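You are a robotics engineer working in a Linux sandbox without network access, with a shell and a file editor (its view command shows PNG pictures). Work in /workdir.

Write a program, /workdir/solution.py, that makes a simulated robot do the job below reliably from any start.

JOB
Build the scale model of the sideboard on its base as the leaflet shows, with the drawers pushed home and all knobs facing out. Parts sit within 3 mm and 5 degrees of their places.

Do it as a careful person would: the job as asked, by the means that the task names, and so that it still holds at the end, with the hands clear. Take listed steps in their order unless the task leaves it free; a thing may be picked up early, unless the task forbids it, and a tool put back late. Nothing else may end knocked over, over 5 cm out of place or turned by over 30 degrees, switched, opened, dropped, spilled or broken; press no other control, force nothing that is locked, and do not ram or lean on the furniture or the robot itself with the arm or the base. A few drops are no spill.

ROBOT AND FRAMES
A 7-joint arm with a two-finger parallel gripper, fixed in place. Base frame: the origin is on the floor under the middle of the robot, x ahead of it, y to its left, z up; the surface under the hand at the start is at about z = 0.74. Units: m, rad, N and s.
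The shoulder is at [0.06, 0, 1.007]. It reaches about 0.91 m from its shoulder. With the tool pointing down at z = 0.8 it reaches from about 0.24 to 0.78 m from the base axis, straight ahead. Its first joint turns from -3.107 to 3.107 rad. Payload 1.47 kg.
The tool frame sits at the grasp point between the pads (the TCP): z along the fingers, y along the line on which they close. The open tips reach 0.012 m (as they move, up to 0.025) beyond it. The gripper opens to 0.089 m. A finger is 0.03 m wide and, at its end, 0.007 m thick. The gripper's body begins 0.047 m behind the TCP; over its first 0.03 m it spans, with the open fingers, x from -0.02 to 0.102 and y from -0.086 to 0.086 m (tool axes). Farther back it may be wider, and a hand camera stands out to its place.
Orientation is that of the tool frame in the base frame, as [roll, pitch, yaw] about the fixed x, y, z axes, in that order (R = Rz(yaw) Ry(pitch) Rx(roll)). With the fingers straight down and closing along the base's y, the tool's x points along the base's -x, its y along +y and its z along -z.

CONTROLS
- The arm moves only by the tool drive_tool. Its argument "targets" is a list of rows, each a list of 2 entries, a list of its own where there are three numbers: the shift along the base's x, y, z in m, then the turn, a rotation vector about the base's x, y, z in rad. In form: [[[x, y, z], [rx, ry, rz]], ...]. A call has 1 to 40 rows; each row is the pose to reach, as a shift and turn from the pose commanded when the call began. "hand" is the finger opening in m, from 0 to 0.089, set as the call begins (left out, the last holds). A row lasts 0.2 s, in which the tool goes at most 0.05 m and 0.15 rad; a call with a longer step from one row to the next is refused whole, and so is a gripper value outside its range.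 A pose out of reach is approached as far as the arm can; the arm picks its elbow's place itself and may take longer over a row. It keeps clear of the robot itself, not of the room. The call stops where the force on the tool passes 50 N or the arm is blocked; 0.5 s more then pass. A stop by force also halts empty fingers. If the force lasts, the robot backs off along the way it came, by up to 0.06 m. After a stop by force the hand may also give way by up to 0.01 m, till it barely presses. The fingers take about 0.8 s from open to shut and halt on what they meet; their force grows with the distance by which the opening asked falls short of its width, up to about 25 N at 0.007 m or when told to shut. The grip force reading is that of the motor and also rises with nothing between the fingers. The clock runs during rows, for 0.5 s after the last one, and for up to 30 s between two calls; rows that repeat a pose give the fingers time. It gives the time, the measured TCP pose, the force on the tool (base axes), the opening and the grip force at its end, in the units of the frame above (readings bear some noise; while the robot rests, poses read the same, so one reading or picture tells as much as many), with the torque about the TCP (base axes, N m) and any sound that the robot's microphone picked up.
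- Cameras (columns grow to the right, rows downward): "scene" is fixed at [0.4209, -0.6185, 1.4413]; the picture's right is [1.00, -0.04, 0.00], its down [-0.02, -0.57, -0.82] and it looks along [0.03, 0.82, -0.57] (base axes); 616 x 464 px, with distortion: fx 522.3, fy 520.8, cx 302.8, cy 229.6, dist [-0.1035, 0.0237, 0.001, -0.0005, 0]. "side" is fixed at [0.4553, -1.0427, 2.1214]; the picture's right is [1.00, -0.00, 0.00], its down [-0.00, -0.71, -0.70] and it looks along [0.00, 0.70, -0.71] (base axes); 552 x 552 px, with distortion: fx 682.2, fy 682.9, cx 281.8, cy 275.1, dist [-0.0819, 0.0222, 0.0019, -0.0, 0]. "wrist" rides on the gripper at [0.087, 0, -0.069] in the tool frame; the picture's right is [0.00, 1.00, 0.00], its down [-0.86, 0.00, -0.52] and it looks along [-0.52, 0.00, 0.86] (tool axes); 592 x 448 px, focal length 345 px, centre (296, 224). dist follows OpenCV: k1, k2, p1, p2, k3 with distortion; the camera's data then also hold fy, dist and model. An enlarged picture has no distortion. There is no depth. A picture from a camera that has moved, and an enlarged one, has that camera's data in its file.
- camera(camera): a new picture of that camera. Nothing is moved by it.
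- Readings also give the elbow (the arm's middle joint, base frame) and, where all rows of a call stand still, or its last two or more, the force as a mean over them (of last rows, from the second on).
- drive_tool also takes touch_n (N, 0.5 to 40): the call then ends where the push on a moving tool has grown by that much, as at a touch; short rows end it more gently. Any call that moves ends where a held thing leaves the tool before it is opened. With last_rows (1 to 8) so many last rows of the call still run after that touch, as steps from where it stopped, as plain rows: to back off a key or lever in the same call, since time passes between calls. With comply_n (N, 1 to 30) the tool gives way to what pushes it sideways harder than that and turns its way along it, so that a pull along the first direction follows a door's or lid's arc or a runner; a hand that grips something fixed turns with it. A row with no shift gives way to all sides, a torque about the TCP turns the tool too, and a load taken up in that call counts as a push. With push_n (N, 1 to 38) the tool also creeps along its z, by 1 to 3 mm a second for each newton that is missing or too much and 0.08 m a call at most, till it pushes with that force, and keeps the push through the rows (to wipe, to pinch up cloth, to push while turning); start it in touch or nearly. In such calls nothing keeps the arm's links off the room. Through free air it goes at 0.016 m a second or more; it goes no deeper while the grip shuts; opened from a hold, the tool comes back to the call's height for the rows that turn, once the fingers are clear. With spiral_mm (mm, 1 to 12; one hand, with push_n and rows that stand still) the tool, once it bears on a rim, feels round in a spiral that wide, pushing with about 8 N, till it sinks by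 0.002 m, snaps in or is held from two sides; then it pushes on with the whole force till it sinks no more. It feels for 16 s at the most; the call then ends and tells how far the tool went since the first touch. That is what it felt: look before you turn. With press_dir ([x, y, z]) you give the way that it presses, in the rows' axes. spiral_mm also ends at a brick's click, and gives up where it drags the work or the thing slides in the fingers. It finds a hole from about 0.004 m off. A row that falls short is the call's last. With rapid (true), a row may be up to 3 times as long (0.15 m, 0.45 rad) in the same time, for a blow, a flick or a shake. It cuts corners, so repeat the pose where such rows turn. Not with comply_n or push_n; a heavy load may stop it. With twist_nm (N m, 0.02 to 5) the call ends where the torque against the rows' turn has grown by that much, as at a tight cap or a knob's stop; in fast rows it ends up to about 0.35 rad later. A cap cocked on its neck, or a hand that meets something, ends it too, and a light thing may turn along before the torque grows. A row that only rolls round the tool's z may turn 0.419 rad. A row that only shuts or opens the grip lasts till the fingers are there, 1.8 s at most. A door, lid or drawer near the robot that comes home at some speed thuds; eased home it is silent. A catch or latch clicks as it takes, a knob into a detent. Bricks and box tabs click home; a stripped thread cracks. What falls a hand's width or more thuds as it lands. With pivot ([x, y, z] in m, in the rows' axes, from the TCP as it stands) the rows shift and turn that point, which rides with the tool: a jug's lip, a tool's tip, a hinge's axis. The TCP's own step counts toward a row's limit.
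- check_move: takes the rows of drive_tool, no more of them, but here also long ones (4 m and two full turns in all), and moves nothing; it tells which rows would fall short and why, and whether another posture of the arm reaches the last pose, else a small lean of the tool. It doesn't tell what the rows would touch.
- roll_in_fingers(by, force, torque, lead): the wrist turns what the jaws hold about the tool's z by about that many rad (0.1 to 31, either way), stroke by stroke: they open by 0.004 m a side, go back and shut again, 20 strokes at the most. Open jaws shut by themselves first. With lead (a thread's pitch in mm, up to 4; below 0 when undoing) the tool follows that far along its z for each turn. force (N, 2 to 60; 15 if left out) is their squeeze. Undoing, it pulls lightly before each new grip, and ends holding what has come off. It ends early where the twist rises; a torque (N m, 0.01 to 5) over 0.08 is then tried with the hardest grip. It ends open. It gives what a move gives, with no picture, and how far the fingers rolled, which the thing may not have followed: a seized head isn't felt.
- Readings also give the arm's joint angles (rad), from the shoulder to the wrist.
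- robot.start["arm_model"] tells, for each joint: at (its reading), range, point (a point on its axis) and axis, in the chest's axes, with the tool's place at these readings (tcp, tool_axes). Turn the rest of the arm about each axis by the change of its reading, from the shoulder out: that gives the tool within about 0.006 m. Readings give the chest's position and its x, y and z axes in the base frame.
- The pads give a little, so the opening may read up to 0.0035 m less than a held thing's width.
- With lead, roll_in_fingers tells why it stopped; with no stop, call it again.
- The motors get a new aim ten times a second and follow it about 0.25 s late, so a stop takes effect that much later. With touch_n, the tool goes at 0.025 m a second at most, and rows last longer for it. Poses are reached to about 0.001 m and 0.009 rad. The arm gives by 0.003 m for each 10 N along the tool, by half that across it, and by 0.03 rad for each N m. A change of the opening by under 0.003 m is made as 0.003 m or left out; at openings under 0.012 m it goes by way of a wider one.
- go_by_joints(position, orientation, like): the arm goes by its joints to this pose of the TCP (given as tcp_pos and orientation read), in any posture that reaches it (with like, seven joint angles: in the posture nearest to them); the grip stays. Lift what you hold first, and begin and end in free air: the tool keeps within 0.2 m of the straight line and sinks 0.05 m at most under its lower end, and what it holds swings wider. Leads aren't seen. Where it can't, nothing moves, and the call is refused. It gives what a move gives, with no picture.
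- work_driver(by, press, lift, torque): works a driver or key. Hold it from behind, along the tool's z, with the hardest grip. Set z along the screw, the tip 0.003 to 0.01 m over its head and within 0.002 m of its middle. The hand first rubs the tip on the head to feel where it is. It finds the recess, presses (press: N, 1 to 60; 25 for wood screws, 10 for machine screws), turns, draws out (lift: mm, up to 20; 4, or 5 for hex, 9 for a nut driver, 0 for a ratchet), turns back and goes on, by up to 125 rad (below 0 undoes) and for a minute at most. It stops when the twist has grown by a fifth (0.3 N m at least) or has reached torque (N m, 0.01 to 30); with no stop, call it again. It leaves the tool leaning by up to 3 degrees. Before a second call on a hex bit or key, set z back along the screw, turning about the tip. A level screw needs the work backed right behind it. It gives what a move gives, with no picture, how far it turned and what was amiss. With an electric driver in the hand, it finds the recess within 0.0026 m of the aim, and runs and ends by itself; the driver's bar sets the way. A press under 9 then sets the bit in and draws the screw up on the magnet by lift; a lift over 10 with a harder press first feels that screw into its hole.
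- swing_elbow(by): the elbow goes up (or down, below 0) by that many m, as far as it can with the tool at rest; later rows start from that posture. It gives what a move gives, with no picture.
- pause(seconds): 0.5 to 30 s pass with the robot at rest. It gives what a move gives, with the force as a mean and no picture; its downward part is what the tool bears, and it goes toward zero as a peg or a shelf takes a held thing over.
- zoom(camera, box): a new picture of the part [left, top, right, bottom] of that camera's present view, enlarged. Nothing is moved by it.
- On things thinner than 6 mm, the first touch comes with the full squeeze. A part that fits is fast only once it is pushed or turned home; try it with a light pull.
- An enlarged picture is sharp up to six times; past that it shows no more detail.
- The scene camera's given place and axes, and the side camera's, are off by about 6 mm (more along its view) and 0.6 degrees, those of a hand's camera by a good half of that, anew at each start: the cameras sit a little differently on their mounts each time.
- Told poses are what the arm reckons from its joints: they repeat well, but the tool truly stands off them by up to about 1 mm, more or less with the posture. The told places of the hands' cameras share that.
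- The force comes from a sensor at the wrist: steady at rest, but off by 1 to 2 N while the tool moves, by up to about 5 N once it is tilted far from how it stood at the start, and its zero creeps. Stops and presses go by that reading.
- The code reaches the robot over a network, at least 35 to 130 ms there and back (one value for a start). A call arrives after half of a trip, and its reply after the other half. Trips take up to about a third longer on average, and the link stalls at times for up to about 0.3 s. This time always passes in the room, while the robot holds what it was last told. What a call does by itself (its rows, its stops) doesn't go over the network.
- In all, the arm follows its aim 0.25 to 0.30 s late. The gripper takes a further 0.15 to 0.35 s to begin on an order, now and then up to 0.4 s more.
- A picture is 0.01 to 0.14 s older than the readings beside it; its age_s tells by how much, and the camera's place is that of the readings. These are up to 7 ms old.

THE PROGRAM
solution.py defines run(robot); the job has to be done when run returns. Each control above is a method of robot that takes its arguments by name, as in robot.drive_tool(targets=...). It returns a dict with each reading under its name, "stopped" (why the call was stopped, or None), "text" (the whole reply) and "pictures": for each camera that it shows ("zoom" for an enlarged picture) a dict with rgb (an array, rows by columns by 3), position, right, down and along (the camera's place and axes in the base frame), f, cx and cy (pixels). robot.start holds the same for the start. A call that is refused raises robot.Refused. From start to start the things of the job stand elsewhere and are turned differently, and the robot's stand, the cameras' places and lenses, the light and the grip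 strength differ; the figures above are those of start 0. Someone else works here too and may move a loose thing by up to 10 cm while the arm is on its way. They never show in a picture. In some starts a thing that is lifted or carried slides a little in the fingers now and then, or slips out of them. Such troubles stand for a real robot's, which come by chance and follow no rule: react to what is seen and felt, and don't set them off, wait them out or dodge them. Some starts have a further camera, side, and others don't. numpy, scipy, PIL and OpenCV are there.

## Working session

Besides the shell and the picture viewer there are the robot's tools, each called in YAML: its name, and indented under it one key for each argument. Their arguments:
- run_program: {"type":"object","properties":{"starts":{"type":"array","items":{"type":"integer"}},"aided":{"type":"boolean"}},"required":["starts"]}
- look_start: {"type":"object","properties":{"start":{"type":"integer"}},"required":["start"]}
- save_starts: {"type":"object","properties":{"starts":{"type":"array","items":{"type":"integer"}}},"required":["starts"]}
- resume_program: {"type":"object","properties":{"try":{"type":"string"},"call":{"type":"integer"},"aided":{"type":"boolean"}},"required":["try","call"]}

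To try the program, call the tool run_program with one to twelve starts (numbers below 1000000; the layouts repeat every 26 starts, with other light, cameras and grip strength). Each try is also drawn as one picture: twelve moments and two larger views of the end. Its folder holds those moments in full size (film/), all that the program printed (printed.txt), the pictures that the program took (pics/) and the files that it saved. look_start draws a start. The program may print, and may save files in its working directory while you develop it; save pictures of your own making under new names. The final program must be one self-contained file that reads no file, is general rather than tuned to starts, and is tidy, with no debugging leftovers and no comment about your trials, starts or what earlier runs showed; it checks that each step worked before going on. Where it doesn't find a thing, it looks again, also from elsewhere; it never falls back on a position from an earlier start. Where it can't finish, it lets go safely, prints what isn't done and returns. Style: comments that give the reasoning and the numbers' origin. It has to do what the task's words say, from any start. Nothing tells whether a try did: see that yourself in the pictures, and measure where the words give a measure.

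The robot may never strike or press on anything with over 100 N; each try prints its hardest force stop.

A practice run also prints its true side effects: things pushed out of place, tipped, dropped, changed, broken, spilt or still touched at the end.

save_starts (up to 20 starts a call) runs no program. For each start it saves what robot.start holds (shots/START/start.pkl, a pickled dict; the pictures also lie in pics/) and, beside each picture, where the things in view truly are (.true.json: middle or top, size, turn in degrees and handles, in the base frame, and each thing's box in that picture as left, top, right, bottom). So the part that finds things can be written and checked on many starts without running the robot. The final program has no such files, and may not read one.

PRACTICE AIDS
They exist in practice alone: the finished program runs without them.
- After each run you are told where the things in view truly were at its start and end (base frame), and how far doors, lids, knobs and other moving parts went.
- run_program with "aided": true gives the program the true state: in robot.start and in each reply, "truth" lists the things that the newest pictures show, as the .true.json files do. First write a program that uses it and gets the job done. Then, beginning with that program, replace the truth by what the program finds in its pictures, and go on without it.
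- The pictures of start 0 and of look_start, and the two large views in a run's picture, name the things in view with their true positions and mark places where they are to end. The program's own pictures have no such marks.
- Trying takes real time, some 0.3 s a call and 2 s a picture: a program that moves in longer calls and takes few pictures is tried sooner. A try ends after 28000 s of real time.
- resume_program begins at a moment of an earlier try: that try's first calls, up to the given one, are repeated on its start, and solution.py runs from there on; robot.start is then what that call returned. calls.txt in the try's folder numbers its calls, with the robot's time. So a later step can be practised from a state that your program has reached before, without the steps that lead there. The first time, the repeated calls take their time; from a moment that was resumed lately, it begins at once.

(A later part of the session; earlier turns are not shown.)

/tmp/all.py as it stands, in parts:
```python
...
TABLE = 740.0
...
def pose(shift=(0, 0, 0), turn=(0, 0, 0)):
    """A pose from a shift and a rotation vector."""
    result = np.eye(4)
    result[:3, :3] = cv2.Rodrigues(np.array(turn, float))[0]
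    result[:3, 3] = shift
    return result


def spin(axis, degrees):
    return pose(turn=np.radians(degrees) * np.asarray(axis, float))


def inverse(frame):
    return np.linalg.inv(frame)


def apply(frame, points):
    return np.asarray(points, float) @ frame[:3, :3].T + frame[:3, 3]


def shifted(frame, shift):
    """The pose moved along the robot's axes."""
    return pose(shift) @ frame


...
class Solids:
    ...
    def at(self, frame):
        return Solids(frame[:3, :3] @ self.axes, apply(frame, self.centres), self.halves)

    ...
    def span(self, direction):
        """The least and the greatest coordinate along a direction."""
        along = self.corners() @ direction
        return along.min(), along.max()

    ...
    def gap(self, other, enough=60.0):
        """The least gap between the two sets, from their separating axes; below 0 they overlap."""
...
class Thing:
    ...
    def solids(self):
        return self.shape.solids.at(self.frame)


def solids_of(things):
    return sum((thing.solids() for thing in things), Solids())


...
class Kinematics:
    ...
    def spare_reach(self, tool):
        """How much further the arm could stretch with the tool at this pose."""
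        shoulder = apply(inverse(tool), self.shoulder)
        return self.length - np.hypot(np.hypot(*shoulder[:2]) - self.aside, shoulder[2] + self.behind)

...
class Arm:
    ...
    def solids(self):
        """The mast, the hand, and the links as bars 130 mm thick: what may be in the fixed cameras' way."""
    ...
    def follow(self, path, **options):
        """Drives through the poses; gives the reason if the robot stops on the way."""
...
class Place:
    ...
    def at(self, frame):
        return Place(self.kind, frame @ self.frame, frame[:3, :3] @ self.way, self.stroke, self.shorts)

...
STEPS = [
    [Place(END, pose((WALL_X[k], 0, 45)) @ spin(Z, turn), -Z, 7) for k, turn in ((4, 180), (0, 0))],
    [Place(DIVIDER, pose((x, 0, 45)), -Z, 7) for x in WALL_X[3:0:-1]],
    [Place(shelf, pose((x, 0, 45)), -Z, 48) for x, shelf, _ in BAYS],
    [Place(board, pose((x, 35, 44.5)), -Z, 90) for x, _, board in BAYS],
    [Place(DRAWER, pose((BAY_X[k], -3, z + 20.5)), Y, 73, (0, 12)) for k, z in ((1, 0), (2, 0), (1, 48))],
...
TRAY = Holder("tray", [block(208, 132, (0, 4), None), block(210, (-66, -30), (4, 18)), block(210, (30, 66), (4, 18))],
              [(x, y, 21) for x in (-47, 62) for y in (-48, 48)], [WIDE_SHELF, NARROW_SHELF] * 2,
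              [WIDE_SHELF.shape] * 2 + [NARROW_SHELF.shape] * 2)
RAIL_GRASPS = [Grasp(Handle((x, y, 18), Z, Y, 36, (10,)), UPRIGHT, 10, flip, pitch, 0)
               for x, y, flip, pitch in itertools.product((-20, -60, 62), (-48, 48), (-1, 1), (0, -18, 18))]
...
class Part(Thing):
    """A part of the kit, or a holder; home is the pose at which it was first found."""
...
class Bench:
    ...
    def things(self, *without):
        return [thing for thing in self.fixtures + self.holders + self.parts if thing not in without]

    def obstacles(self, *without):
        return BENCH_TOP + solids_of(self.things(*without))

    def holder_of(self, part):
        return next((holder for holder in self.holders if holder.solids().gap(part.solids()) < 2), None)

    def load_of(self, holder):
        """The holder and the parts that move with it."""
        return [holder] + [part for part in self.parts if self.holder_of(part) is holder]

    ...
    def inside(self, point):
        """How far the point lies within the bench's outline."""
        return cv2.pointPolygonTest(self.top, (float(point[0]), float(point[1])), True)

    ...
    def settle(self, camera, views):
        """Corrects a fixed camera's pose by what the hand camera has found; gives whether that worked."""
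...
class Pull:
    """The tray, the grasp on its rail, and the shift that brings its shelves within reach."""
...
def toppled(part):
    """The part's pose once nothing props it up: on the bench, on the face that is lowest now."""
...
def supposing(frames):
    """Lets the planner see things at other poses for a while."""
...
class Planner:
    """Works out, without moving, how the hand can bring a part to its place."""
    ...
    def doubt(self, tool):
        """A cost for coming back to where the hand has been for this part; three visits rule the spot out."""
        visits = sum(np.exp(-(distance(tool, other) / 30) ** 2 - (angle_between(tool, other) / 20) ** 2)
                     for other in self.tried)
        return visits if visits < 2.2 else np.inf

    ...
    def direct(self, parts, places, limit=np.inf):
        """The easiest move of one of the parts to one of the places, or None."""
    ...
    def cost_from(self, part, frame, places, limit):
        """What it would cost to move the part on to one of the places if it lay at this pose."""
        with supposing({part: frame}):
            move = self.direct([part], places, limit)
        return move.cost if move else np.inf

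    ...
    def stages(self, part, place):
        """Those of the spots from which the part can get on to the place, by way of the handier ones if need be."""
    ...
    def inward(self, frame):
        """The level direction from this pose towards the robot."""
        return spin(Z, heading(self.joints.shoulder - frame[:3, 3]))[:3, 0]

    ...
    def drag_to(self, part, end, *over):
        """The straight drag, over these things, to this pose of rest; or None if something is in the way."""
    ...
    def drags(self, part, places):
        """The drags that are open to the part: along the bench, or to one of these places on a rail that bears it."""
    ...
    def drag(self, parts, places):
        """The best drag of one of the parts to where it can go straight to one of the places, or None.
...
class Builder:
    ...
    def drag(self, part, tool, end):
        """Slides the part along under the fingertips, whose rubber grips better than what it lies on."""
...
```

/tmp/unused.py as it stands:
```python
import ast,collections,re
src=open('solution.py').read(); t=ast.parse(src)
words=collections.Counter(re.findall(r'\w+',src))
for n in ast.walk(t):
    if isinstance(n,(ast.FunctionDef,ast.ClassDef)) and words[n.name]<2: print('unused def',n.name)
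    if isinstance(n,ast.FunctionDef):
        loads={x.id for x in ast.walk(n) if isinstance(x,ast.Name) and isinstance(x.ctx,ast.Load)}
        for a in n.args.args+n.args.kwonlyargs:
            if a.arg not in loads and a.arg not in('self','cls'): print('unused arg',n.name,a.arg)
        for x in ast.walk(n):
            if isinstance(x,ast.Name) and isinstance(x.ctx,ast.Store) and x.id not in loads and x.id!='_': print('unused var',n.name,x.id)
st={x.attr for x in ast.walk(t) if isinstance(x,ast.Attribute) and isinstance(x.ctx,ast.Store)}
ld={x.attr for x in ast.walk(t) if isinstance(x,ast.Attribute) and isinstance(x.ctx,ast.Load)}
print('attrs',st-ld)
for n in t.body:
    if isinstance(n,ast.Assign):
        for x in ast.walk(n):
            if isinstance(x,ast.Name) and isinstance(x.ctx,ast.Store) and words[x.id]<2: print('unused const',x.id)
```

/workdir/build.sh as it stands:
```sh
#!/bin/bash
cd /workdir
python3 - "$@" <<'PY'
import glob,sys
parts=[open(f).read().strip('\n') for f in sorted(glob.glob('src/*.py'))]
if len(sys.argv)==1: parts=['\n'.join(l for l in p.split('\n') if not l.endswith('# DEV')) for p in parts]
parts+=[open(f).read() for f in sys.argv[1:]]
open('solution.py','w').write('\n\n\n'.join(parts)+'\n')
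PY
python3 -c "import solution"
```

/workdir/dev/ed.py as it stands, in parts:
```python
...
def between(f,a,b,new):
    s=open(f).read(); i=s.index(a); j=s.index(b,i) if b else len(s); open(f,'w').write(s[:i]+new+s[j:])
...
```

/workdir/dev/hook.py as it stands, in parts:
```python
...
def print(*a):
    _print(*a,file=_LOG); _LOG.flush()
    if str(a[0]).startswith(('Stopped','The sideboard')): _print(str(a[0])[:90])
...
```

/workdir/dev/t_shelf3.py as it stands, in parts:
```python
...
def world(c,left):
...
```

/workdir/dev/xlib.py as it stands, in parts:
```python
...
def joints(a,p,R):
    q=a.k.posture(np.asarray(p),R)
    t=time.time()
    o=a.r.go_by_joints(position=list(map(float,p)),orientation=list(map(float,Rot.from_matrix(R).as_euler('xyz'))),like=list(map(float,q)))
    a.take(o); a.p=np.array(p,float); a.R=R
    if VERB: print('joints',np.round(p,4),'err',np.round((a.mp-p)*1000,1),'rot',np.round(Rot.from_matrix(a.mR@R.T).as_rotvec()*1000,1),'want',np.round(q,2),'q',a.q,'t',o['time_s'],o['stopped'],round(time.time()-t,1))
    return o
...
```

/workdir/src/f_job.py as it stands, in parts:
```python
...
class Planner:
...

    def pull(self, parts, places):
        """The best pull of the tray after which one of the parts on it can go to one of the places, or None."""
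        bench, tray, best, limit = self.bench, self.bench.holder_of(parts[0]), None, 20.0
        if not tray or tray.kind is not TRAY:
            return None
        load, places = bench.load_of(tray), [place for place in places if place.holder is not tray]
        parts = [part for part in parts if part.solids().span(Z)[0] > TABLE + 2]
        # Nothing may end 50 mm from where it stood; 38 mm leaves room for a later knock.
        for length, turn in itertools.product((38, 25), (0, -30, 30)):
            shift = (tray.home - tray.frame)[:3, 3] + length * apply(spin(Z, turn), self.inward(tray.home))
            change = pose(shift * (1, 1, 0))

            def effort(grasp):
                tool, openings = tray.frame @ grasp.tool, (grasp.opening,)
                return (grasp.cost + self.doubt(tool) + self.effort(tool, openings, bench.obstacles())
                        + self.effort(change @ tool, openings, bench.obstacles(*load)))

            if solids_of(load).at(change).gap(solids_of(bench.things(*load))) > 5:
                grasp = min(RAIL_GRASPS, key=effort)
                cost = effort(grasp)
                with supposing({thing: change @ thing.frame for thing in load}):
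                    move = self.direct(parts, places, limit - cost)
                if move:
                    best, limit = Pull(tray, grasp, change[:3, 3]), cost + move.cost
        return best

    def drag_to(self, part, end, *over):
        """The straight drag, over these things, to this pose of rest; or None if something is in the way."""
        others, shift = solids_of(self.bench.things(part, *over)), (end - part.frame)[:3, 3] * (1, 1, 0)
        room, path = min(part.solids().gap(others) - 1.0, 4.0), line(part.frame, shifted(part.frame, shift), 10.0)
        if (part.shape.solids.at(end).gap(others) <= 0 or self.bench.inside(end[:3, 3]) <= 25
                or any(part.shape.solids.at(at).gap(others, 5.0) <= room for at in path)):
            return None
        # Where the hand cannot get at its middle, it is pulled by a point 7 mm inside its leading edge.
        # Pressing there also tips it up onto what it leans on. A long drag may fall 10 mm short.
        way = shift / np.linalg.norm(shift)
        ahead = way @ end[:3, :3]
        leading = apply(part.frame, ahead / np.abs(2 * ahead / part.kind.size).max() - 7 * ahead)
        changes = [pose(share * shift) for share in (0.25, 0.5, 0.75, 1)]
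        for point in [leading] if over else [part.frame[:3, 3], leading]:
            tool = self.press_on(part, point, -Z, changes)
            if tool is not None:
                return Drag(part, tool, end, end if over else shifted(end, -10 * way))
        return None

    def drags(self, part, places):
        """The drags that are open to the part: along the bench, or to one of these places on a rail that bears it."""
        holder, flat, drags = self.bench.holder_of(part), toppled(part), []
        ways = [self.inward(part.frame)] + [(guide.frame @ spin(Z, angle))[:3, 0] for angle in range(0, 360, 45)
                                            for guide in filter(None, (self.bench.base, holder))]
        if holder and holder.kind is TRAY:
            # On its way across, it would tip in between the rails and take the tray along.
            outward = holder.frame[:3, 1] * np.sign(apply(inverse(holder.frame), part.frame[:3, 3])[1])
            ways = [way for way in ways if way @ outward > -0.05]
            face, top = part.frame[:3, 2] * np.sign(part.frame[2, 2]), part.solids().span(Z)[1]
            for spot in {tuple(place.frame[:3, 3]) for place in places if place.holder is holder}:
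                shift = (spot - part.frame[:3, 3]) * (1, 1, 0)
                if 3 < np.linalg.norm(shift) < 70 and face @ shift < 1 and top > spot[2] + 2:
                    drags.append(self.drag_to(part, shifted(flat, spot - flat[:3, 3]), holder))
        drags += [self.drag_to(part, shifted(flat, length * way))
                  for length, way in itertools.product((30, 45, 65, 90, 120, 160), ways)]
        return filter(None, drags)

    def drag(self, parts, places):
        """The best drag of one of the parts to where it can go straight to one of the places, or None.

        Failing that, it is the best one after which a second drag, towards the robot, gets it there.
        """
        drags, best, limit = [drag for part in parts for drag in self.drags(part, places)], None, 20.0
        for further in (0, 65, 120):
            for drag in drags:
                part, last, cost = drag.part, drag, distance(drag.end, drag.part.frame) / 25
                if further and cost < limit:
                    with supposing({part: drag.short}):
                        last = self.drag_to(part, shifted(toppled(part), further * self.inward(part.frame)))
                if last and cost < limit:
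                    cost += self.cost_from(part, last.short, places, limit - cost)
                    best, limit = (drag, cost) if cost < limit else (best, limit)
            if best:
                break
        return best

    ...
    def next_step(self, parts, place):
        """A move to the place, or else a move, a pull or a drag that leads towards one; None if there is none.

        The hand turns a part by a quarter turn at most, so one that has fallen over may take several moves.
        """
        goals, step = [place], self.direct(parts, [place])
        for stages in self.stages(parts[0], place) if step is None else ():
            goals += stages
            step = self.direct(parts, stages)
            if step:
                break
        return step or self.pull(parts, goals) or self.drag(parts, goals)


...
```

```bash
cd /workdir; cat > /tmp/e.py <<'E'
from dev.ed import *
between(F,'    def pull(self, parts, places):','    def drag_to(','''    def pull(self, parts, places):
        """The best pull of the tray after which one of the parts on it can go to one of the places, or None.

        Without places, it is the plainest pull that brings the parts nearer.
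        """
        bench, tray, best, limit = self.bench, self.bench.holder_of(parts[0]), None, 20.0
        parts = [part for part in parts if part.solids().span(Z)[0] > TABLE + 2]
        if not (parts and tray and tray.kind is TRAY) or (tray.frame - tray.home)[:3, 3] @ self.inward(tray.home) > 20:
            return None
        load, places = bench.load_of(tray), [place for place in places if place.holder is not tray]
        # Nothing may end 50 mm from where it stood; 38 mm leaves room for a later knock.
        for length, turn in itertools.product((38, 25), (0, -30, 30)):
            shift = (tray.home - tray.frame)[:3, 3] + length * apply(spin(Z, turn), self.inward(tray.home))
            change = pose(shift * (1, 1, 0))

            def effort(grasp):
                tool, openings = tray.frame @ grasp.tool, (grasp.opening,)
                return (grasp.cost + self.doubt(tool) + self.effort(tool, openings, bench.obstacles())
                        + self.effort(change @ tool, openings, bench.obstacles(*load)))

            grasp = min(RAIL_GRASPS, key=effort)
            if effort(grasp) < limit and solids_of(load).at(change).gap(solids_of(bench.things(*load))) > 5:
                pull, cost = Pull(tray, grasp, change[:3, 3]), effort(grasp)
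                if not places:
                    return pull
                with supposing({thing: change @ thing.frame for thing in load}):
                    move = self.direct(parts, places, limit - cost)
                best, limit = (pull, cost + move.cost) if move else (best, limit)
        return best

''')
sub(F,'''    def drags(self, part, places):
        """The drags that are open to the part: along the bench, or to one of these places on a rail that bears it."""''','''    def drags(self, part):
        """The drags that are open to the part: along the bench, or up onto a rail of the tray that it leans on."""''')
sub(F,'''            for spot in {tuple(place.frame[:3, 3]) for place in places if place.holder is holder}:
''','''            for spot in (holder.frame @ TRAY.spots)[:, :3, 3]:
''')
sub(F,'self.drags(part, places)]','self.drags(part)]')
sub(F,'return step or self.pull(parts, goals) or self.drag(parts, goals)','return step or self.pull(parts, goals) or self.drag(parts, goals) or self.pull(parts, [])')
E
PYTHONPATH=. python3 /tmp/e.py
cat > dev/t_shelf4.py <<'E'
from dev.t_shelf3 import *
def one(job):
    L,x,y,left=job; c=next(c for c in FAR if c[0]==L); b,tray=world(c,ORDER[2:] if left else [])
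    if L==17:
        for t in b.load_of(tray): t.frame=shifted(t.frame,(-11,-36,0))
    local=settle(W,x,y,0,ORDER[2:] if left else []); part=Part(W,tray.frame@local); b.parts.append(part); part.strayed=True
    return f"L{L} ({x},{y}) left {left} tilt {np.degrees(np.arcsin(-local[1,2])):.0f}: "+follow(b,part,tray)
if __name__=='__main__':
    with mp.Pool(2) as p:
        for o in p.imap(one,[(L,x,y,1) for L in (23,24,10,1,17,19,22) for x,y in ((-47,18),(-40,84),(-45,0))],1): print(o)
E
time dev/py -m dev.t_shelf4
```

```text
L23 (-47,18) left 1 tilt 20: drag 30 z21 | stage w56 r3 p45 d12 c5.0 | place w56 r0 p8 d10 c0.6 (4s)
L23 (-40,84) left 1 tilt -22: drag 37 z21 | stage w56 r3 p45 d12 c5.0 | place w56 r0 p8 d10 c0.6 (3s)
L23 (-45,0) left 1 tilt -0: NONE (3s)
L24 (-47,18) left 1 tilt 20: PULL 38 | NONE (5s)
L24 (-40,84) left 1 tilt -22: NONE (2s)
L24 (-45,0) left 1 tilt -0: NONE (3s)
L10 (-47,18) left 1 tilt 20: drag 30 z21 | place w56 r7 p18 d12 c3.5 (4s)
L10 (-40,84) left 1 tilt -22: drag 37 z21 | place w56 r7 p18 d12 c3.5 (6s)
L10 (-45,0) left 1 tilt -0: drag 120 z3 | stage w56 r0 p45 d5 c6.3 | place w56 r0 p0 d10 c0.0 (3s)
L1 (-47,18) left 1 tilt 20: drag 30 z21 | stage w56 r3 p45 d12 c5.1 | place w56 r0 p0 d10 c0.2 (4s)
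L1 (-40,84) left 1 tilt -22: drag 37 z21 | stage w56 r3 p45 d12 c5.1 | place w56 r0 p0 d10 c0.2 (5s)
L1 (-45,0) left 1 tilt -0: drag 120 z3 | drag 65 z3 | place w56 r0 p30 d5 c3.0 (7s)
L17 (-47,18) left 1 tilt 20: drag 30 z21 | place w56 r4 p8 d12 c1.6 (3s)
L17 (-40,84) left 1 tilt -22: drag 37 z21 | place w56 r4 p8 d12 c1.6 (6s)
L17 (-45,0) left 1 tilt -0: drag 120 z3 | place w56 r0 p8 d5 c2.2 (3s)
L19 (-47,18) left 1 tilt 20: drag 30 z21 | place w56 r0 p30 d10 c2.5 (3s)
L19 (-40,84) left 1 tilt -22: drag 37 z21 | place w56 r0 p30 d10 c2.5 (3s)
L19 (-45,0) left 1 tilt -0: NONE (3s)
L22 (-47,18) left 1 tilt 20: drag 30 z21 | place w56 r7 p18 d12 c3.3 (5s)
L22 (-40,84) left 1 tilt -22: drag 37 z21 | place w56 r7 p18 d12 c3.3 (5s)
L22 (-45,0) left 1 tilt -0: drag 120 z3 | stage w56 r0 p45 d5 c5.5 | place w56 r0 p0 d10 c0.0 (3s)
real	0m43.818s
user	1m25.038s
sys	0m0.122s
```

```bash
cd /workdir; cat > /tmp/t.py <<'E'
from dev.t_shelf3 import *
c=next(c for c in FAR if c[0]==24); b,tray=world(c,ORDER[2:])
local=settle(W,-47,18,0,ORDER[2:]); part=Part(W,tray.frame@local); b.parts.append(part); part.strayed=True
pl=Planner(b.arm.joints,b); place=[q for q in (p.at(b.base.frame) for p in STEPS[2] if p.kind is part.kind)][1]
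for it in range(2):
    ds=list(pl.drags(part)); goals=[place]
    for st in pl.stages(part,place): goals+=st
    print(len(goals),[(apply(inverse(tray.frame),d.end[:3,3]).round().tolist(),round(pl.cost_from(part,d.end,goals,20),1)) for d in ds])
    spot=tray.frame@pose((-47,48,21))
    print('spot cost',pl.cost_from(part,spot,goals,20),'reach',[round(b.arm.joints.spare_reach(pose(spot[:3,3])@spin(X,180)))])
    s=pl.pull([part],[])
    if s:
        print(s.shift)
        for t in b.load_of(s.tray): t.frame=shifted(t.frame,s.shift)
E
PYTHONPATH=. dev/py /tmp/t.py
```

```text
Traceback (most recent call last):
  File "/tmp/t.py", line 1, in <module>
    from dev.t_shelf3 import *
  File "/workdir/dev/t_shelf3.py", line 1, in <module>
    from dev.t_plan2 import *
  File "/workdir/dev/t_plan2.py", line 1, in <module>
    from dev.state import *
  File "/workdir/dev/state.py", line 1, in <module>
    from dev.rec import *
  File "/workdir/dev/rec.py", line 1, in <module>
    from dev.lib import *
  File "/workdir/dev/lib.py", line 3, in <module>
    import numpy as np, cv2
ModuleNotFoundError: No module named 'cv2'
```

```bash
cd /workdir; cp /tmp/t.py dev/t_tmp.py; dev/py -m dev.t_tmp
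```

```text
67 []
spot cost 5.53547414336064 reach [-102]
[-27.81300296 -25.89279564   0.        ]
69 []
spot cost 2.313329283919039 reach [-64]
```

```bash
cd /workdir; cat >> dev/t_tmp.py <<'E'
flat=toppled(part); end=shifted(flat,(tray.frame@pose((-47,48,21)))[:3,3]-flat[:3,3])
others=solids_of(b.things(part,tray)); print('end gap',part.shape.solids.at(end).gap(others),'inside',b.inside(end[:3,3]),'gap now',part.solids().gap(others))
E
dev/py -m dev.t_tmp | tail -1
```

```text
end gap 32.99999999999995 inside -6.585851149169212 gap now 33.00000000000006
```

```bash
cd /workdir; ./build.sh dev/hook.py dev/exp6.py
```

```text
(no output)
```

run_program:
  starts: [1011,1012,998,1015]

```text
start 1011: the program ran to its end; ended at 747 s after 425 calls; force stops 0; side effects: none; picture: runs/064_start1011/film.png
truly, at the start (base frame, m): model end middle [0.066, 0.609, 0.8], turned -39.0 degrees; model divider middle [0.031, 0.638, 0.8], turned -39.0 degrees; model divider middle [0.102, 0.58, 0.8], turned -39.0 degrees; model divider middle [0.174, 0.523, 0.8], turned -39.0 degrees; model end middle [0.139, 0.551, 0.8], turned 141.0 degrees; wide model shelf middle [0.182, 0.726, 0.761], turned -51.0 degrees; wide model backboard middle [0.649, 0.261, 0.793], turned -45.0 degrees; narrow model shelf middle [0.251, 0.641, 0.761], turned -51.0 degrees; narrow model backboard middle [0.596, 0.207, 0.793], turned -45.0 degrees; narrow model shelf middle [0.325, 0.701, 0.761], turned -51.0 degrees; narrow model backboard middle [0.622, 0.234, 0.793], turned -45.0 degrees; wide model shelf middle [0.257, 0.786, 0.761], turned -51.0 degrees; wide model backboard middle [0.676, 0.288, 0.793], turned -45.0 degrees; model drawer middle [0.694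, 0.079, 0.76], turned -49.0 degrees; model drawer middle [0.744, 0.172, 0.76], turned 47.0 degrees; model drawer middle [0.777, 0.317, 0.76], turned 72.0 degrees
truly, at the end (base frame, m): model end middle [0.328, 0.571, 0.817], turned -45.0 degrees; model divider middle [0.5, 0.398, 0.817], turned -45.0 degrees; model divider middle [0.449, 0.449, 0.817], turned -45.0 degrees; model divider middle [0.398, 0.5, 0.817], turned -45.0 degrees; model end middle [0.57, 0.327, 0.817], turned 135.0 degrees; wide model shelf middle [0.362, 0.536, 0.817], turned 135.0 degrees; wide model backboard middle [0.649, 0.261, 0.793], turned -45.0 degrees; narrow model shelf middle [0.424, 0.475, 0.817], turned -45.0 degrees; narrow model backboard middle [0.596, 0.207, 0.793], turned -45.0 degrees; narrow model shelf middle [0.475, 0.424, 0.817], turned 135.0 degrees; narrow model backboard middle [0.622, 0.234, 0.793], turned -45.0 degrees; wide model shelf middle [0.536, 0.362, 0.817], turned -45.0 degrees; wide model backboard middle [0.676, 0.288, 0.793], turned -45.0 degrees; model drawer middle [0.694, 0.079, 0.76], turned -49.0 degrees; model drawer middle [0.744, 0.172, 0.76], turned 47.0 degrees; model drawer middle [0.777, 0.317, 0.76], turned 72.0 degrees
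Stopped: enough. Not in place: wide backboard, wide backboard, narrow backboard, narrow ba
end t=747 cpu=136

start 1012: the program ran to its end; ended at 818 s after 452 calls; force stops 0; side effects: none; picture: runs/064_start1012/film.png
truly, at the start (base frame, m): model end middle [0.408, 0.542, 0.8], turned -95.0 degrees; model divider middle [0.412, 0.587, 0.8], turned -95.0 degrees; model divider middle [0.404, 0.496, 0.8], turned -95.0 degrees; model divider middle [0.395, 0.404, 0.8], turned -95.0 degrees; model end middle [0.4, 0.449, 0.8], turned 85.0 degrees; wide model shelf middle [0.568, 0.566, 0.761], turned -90.0 degrees; wide model backboard middle [0.654, -0.141, 0.793], turned -88.0 degrees; narrow model shelf middle [0.567, 0.457, 0.761], turned -90.0 degrees; narrow model backboard middle [0.578, -0.144, 0.793], turned -88.0 degrees; narrow model shelf middle [0.663, 0.456, 0.761], turned -90.0 degrees; narrow model backboard middle [0.616, -0.142, 0.793], turned -88.0 degrees; wide model shelf middle [0.664, 0.565, 0.761], turned -90.0 degrees; wide model backboard middle [0.692, -0.139, 0.793], turned -88.0 degrees; model drawer middle [0.358, -0.255, 0.76], turned -64.0 degrees; model drawer middle [0.48, -0.294, 0.76], turned 99.0 degrees; model drawer middle [0.628, -0.321, 0.76], turned 57.0 degrees
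truly, at the end (base frame, m): model end middle [0.535, 0.322, 0.817], turned -90.0 degrees; model divider middle [0.535, 0.222, 0.817], turned -90.0 degrees; model divider middle [0.535, 0.15, 0.817], turned -90.0 degrees; model divider middle [0.535, 0.079, 0.817], turned -90.0 degrees; model end middle [0.535, -0.022, 0.817], turned 90.0 degrees; wide model shelf middle [0.535, 0.274, 0.817], turned 90.0 degrees; wide model backboard middle [0.654, -0.141, 0.793], turned -88.0 degrees; narrow model shelf middle [0.535, 0.187, 0.817], turned -90.0 degrees; narrow model backboard middle [0.578, -0.144, 0.793], turned -88.0 degrees; narrow model shelf middle [0.535, 0.114, 0.817], turned 90.0 degrees; narrow model backboard middle [0.616, -0.142, 0.793], turned -88.0 degrees; wide model shelf middle [0.535, 0.027, 0.817], turned -90.0 degrees; wide model backboard middle [0.692, -0.139, 0.793], turned -88.0 degrees; model drawer middle [0.358, -0.255, 0.76], turned -64.0 degrees; model drawer middle [0.48, -0.294, 0.76], turned 99.0 degrees; model drawer middle [0.628, -0.321, 0.76], turned 57.0 degrees
Stopped: enough. Not in place: wide backboard, wide backboard, narrow backboard, narrow ba
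end t=818 cpu=165

start 998: the program ran to its end; ended at 739 s after 426 calls; force stops 0; side effects: none; picture: runs/064_start998/film.png
truly, at the start (base frame, m): model end middle [0.043, 0.585, 0.8], turned -61.0 degrees; model divider middle [0.021, 0.625, 0.8], turned -61.0 degrees; model divider middle [0.065, 0.545, 0.8], turned -61.0 degrees; model divider middle [0.11, 0.464, 0.8], turned -61.0 degrees; model end middle [0.088, 0.504, 0.8], turned 119.0 degrees; wide model shelf middle [0.118, 0.705, 0.761], turned -41.0 degrees; wide model backboard middle [0.613, 0.155, 0.793], turned -56.0 degrees; narrow model shelf middle [0.2, 0.633, 0.761], turned -41.0 degrees; narrow model backboard middle [0.55, 0.112, 0.793], turned -56.0 degrees; narrow model shelf middle [0.263, 0.705, 0.761], turned -41.0 degrees; narrow model backboard middle [0.582, 0.133, 0.793], turned -56.0 degrees; wide model shelf middle [0.181, 0.777, 0.761], turned -41.0 degrees; wide model backboard middle [0.644, 0.176, 0.793], turned -56.0 degrees; model drawer middle [0.698, -0.002, 0.76], turned 132.0 degrees; model drawer middle [0.79, 0.084, 0.76], turned 44.0 degrees; model drawer middle [0.801, 0.342, 0.76], turned -92.0 degrees
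truly, at the end (base frame, m): model end middle [0.292, 0.535, 0.817], turned -45.0 degrees; model divider middle [0.363, 0.464, 0.817], turned -45.0 degrees; model divider middle [0.414, 0.414, 0.817], turned -45.0 degrees; model divider middle [0.465, 0.363, 0.817], turned -45.0 degrees; model end middle [0.535, 0.292, 0.817], turned 135.0 degrees; wide model shelf middle [0.327, 0.501, 0.817], turned -45.0 degrees; wide model backboard middle [0.613, 0.155, 0.793], turned -56.0 degrees; narrow model shelf middle [0.388, 0.439, 0.817], turned -45.0 degrees; narrow model backboard middle [0.55, 0.112, 0.793], turned -56.0 degrees; narrow model shelf middle [0.439, 0.388, 0.817], turned 135.0 degrees; narrow model backboard middle [0.582, 0.133, 0.793], turned -56.0 degrees; wide model shelf middle [0.501, 0.327, 0.817], turned 135.0 degrees; wide model backboard middle [0.644, 0.176, 0.793], turned -56.0 degrees; model drawer middle [0.698, -0.002, 0.76], turned 132.0 degrees; model drawer middle [0.79, 0.084, 0.76], turned 44.0 degrees; model drawer middle [0.801, 0.342, 0.76], turned -92.0 degrees
Stopped: enough. Not in place: wide backboard, wide backboard, narrow backboard, narrow ba
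end t=739 cpu=133

start 1015: the program ran to its end; ended at 668 s after 413 calls; force stops 0; side effects: none; picture: runs/064_start1015/film.png
truly, at the start (base frame, m): model end middle [0.015, 0.581, 0.8], turned -41.0 degrees; model divider middle [-0.02, 0.611, 0.8], turned -41.0 degrees; model divider middle [0.05, 0.55, 0.8], turned -41.0 degrees; model divider middle [0.119, 0.49, 0.8], turned -41.0 degrees; model end middle [0.085, 0.52, 0.8], turned 139.0 degrees; wide model shelf middle [0.156, 0.706, 0.761], turned -39.0 degrees; wide model backboard middle [0.637, 0.251, 0.793], turned -37.0 degrees; narrow model shelf middle [0.241, 0.638, 0.761], turned -39.0 degrees; narrow model backboard middle [0.591, 0.19, 0.793], turned -37.0 degrees; narrow model shelf middle [0.301, 0.713, 0.761], turned -39.0 degrees; narrow model backboard middle [0.614, 0.22, 0.793], turned -37.0 degrees; wide model shelf middle [0.216, 0.781, 0.761], turned -39.0 degrees; wide model backboard middle [0.659, 0.281, 0.793], turned -37.0 degrees; model drawer middle [0.684, 0.084, 0.76], turned 51.0 degrees; model drawer middle [0.74, 0.34, 0.76], turned -37.0 degrees; model drawer middle [0.844, 0.137, 0.76], turned -44.0 degrees
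truly, at the end (base frame, m): model end middle [0.292, 0.535, 0.817], turned -45.0 degrees; model divider middle [0.465, 0.363, 0.817], turned 135.0 degrees; model divider middle [0.414, 0.414, 0.817], turned -45.0 degrees; model divider middle [0.363, 0.465, 0.817], turned -45.0 degrees; model end middle [0.536, 0.292, 0.817], turned 135.0 degrees; wide model shelf middle [0.327, 0.5, 0.817], turned -45.0 degrees; wide model backboard middle [0.637, 0.251, 0.793], turned -37.0 degrees; narrow model shelf middle [0.388, 0.439, 0.817], turned -45.0 degrees; narrow model backboard middle [0.591, 0.19, 0.793], turned -37.0 degrees; narrow model shelf middle [0.439, 0.389, 0.817], turned -45.0 degrees; narrow model backboard middle [0.614, 0.22, 0.793], turned -37.0 degrees; wide model shelf middle [0.501, 0.327, 0.817], turned 135.0 degrees; wide model backboard middle [0.659, 0.281, 0.793], turned -37.0 degrees; model drawer middle [0.684, 0.084, 0.76], turned 51.0 degrees; model drawer middle [0.74, 0.34, 0.76], turned -37.0 degrees; model drawer middle [0.844, 0.137, 0.76], turned -44.0 degrees
Stopped: enough. Not in place: wide backboard, wide backboard, narrow backboard, narrow ba
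end t=668 cpu=136
```

```bash
cd /workdir; for d in runs/064_*; do echo == $d; grep -E "^(Trying|Leav|drag|pull|DROP|FOUND)|^pick.*(wide|narrow) shelf at" $d/log.txt | grep -v "cost 0.[049]0" | grep -v "dropped" | sed -E 's/ call [0-9]+ t=[0-9]+ cpu=[0-9]+//; s/ shelf//; s/can be taken.*//; s/ at \(.*\) tilt/ tilt/; s/  +/ /g' | cut -c1-110 | uniq | head -16; done
```

```text
== runs/064_start1011
pick: wide tilt 1 cost 3.25 w 56 d 12 tool [ 76. 808. 778. 52. 33. -31.]
DROP wide -1 20 (-42.8 60.0 32.6 | 0.1 0.3 0.2)
FOUND wide (-41.4 75.8 16.0 | -29.4 -0.1 -0.1)
drag: wide by [-26. -13. 5.] turn 29 tool [ 76. 809. 792. 53. -27. -36.]
pick: wide tilt 180 cost 4.00 w 56 d 12 tool [ 74. 797. 779. -127. 22. -21.]
DROP narrow -5 28 (68.3 56.1 32.7 | -0.0 -0.2 -0.2)
FOUND narrow (68.8 77.1 15.3 | -28.1 -0.1 0.0)
pick: narrow tilt 152 cost 4.25 w 61 d 5 tool [ 67. 779. 779. -28. -8. -15.]
== runs/064_start1012
pick: wide tilt 1 cost 3.25 w 56 d 12 tool [ 43. 825. 777. 45. 29. -34.]
DROP wide -11 24 (-45.1 56.8 32.9 | 0.5 -0.1 -0.0)
FOUND wide (-44.8 55.7 21.1 | 0.4 0.3 -3.9)
pick: wide tilt 0 cost 3.75 w 56 d 10 tool [ 41. 809. 780. 44. 31. -32.]
DROP narrow 3 22 (71.1 62.5 32.8 | 0.4 0.1 0.1)
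FOUND narrow (70.6 74.7 17.5 | -30.5 0.0 0.2)
Trying again: the narrow is not where it was.
FOUND narrow (60.4 138.7 3.7 | 0.1 -0.0 -1.2)
drag: narrow by [-32. 33. -0.] turn 0 tool [ 34. 826. 774. -35. -26. -37.]
pick: narrow tilt 180 cost 4.25 w 61 d 5 tool [ 36. 824. 767. -37. -27. -36.]
== runs/064_start1015
pick: wide tilt 1 cost 3.25 w 56 d 12 tool [ 79. 795. 778. 61. 38. -25.]
DROP wide 0 40 (-32.0 54.1 32.7 | 0.3 0.6 0.1)
FOUND wide (-31.6 53.7 20.6 | 0.2 0.1 -3.3)
pick: wide tilt 0 cost 3.25 w 56 d 12 tool [ 78. 794. 778. 59. 22. -21.]
pick: narrow tilt 1 cost 2.15 w 56 d 12 tool [ 71. 752. 775. -111. 5. -10.]
DROP narrow 7 -20 (68.7 27.1 33.0 | 0.1 0.5 -0.3)
FOUND narrow (68.8 22.9 18.4 | 20.1 0.2 -0.3)
pick: narrow tilt 20 cost 1.00 w 56 d 5 tool [ 72. 722. 777. 69. -7. -19.]
== runs/064_start998
pick: wide tilt 1 cost 2.65 w 56 d 12 tool [ 81. 784. 777. 56. 12. -16.]
DROP wide 0 -38 (-46.4 11.0 33.2 | -0.3 0.5 0.0)
FOUND wide (-47.8 12.1 16.1 | 15.4 0.3 0.0)
drag: wide by [23. 27. 6.] turn 16 tool [ 82. 768. 788. 57. -17. -25.]
pick: wide tilt 0 cost 3.25 w 56 d 12 tool [ 81. 781. 778. 66. 40. -21.]
DROP narrow -8 -36 (54.2 11.0 32.8 | -0.2 0.3 0.3)
FOUND narrow (54.1 7.6 15.6 | 13.6 0.6 0.5)
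pick: narrow tilt 166 cost 2.00 w 61 d 5 tool [ 76. 696. 774. -27. -6. -13.]
```

```bash
cd /workdir; ./build.sh; for f in src/*.py; do awk 'length>120 && !/# DEV$/ {print FILENAME":"NR}' $f; done; python3 /tmp/unused.py; grep -n -i -E "DEV|print\(|open\(|pickle|trial|start [0-9]" solution.py; wc -l solution.py; cp solution.py /tmp/solution_v15_plain.py; rm -rf /tmp/src_v15; cp -r src /tmp/src_v15; df -h /workdir | tail -1
```

```text
unused def __add__
attrs set()
2427:                print(f"Trying again: {trouble}.")
2449:                        print(f"Leaving this place for now: {trouble}.")
2467:        print(f"Stopped: {trouble}. Not in place: {', '.join(missing)}.")
2472:        print("The sideboard is built.")
2474 solution.py
/dev/vda        252G   32G   50G  40% /
```

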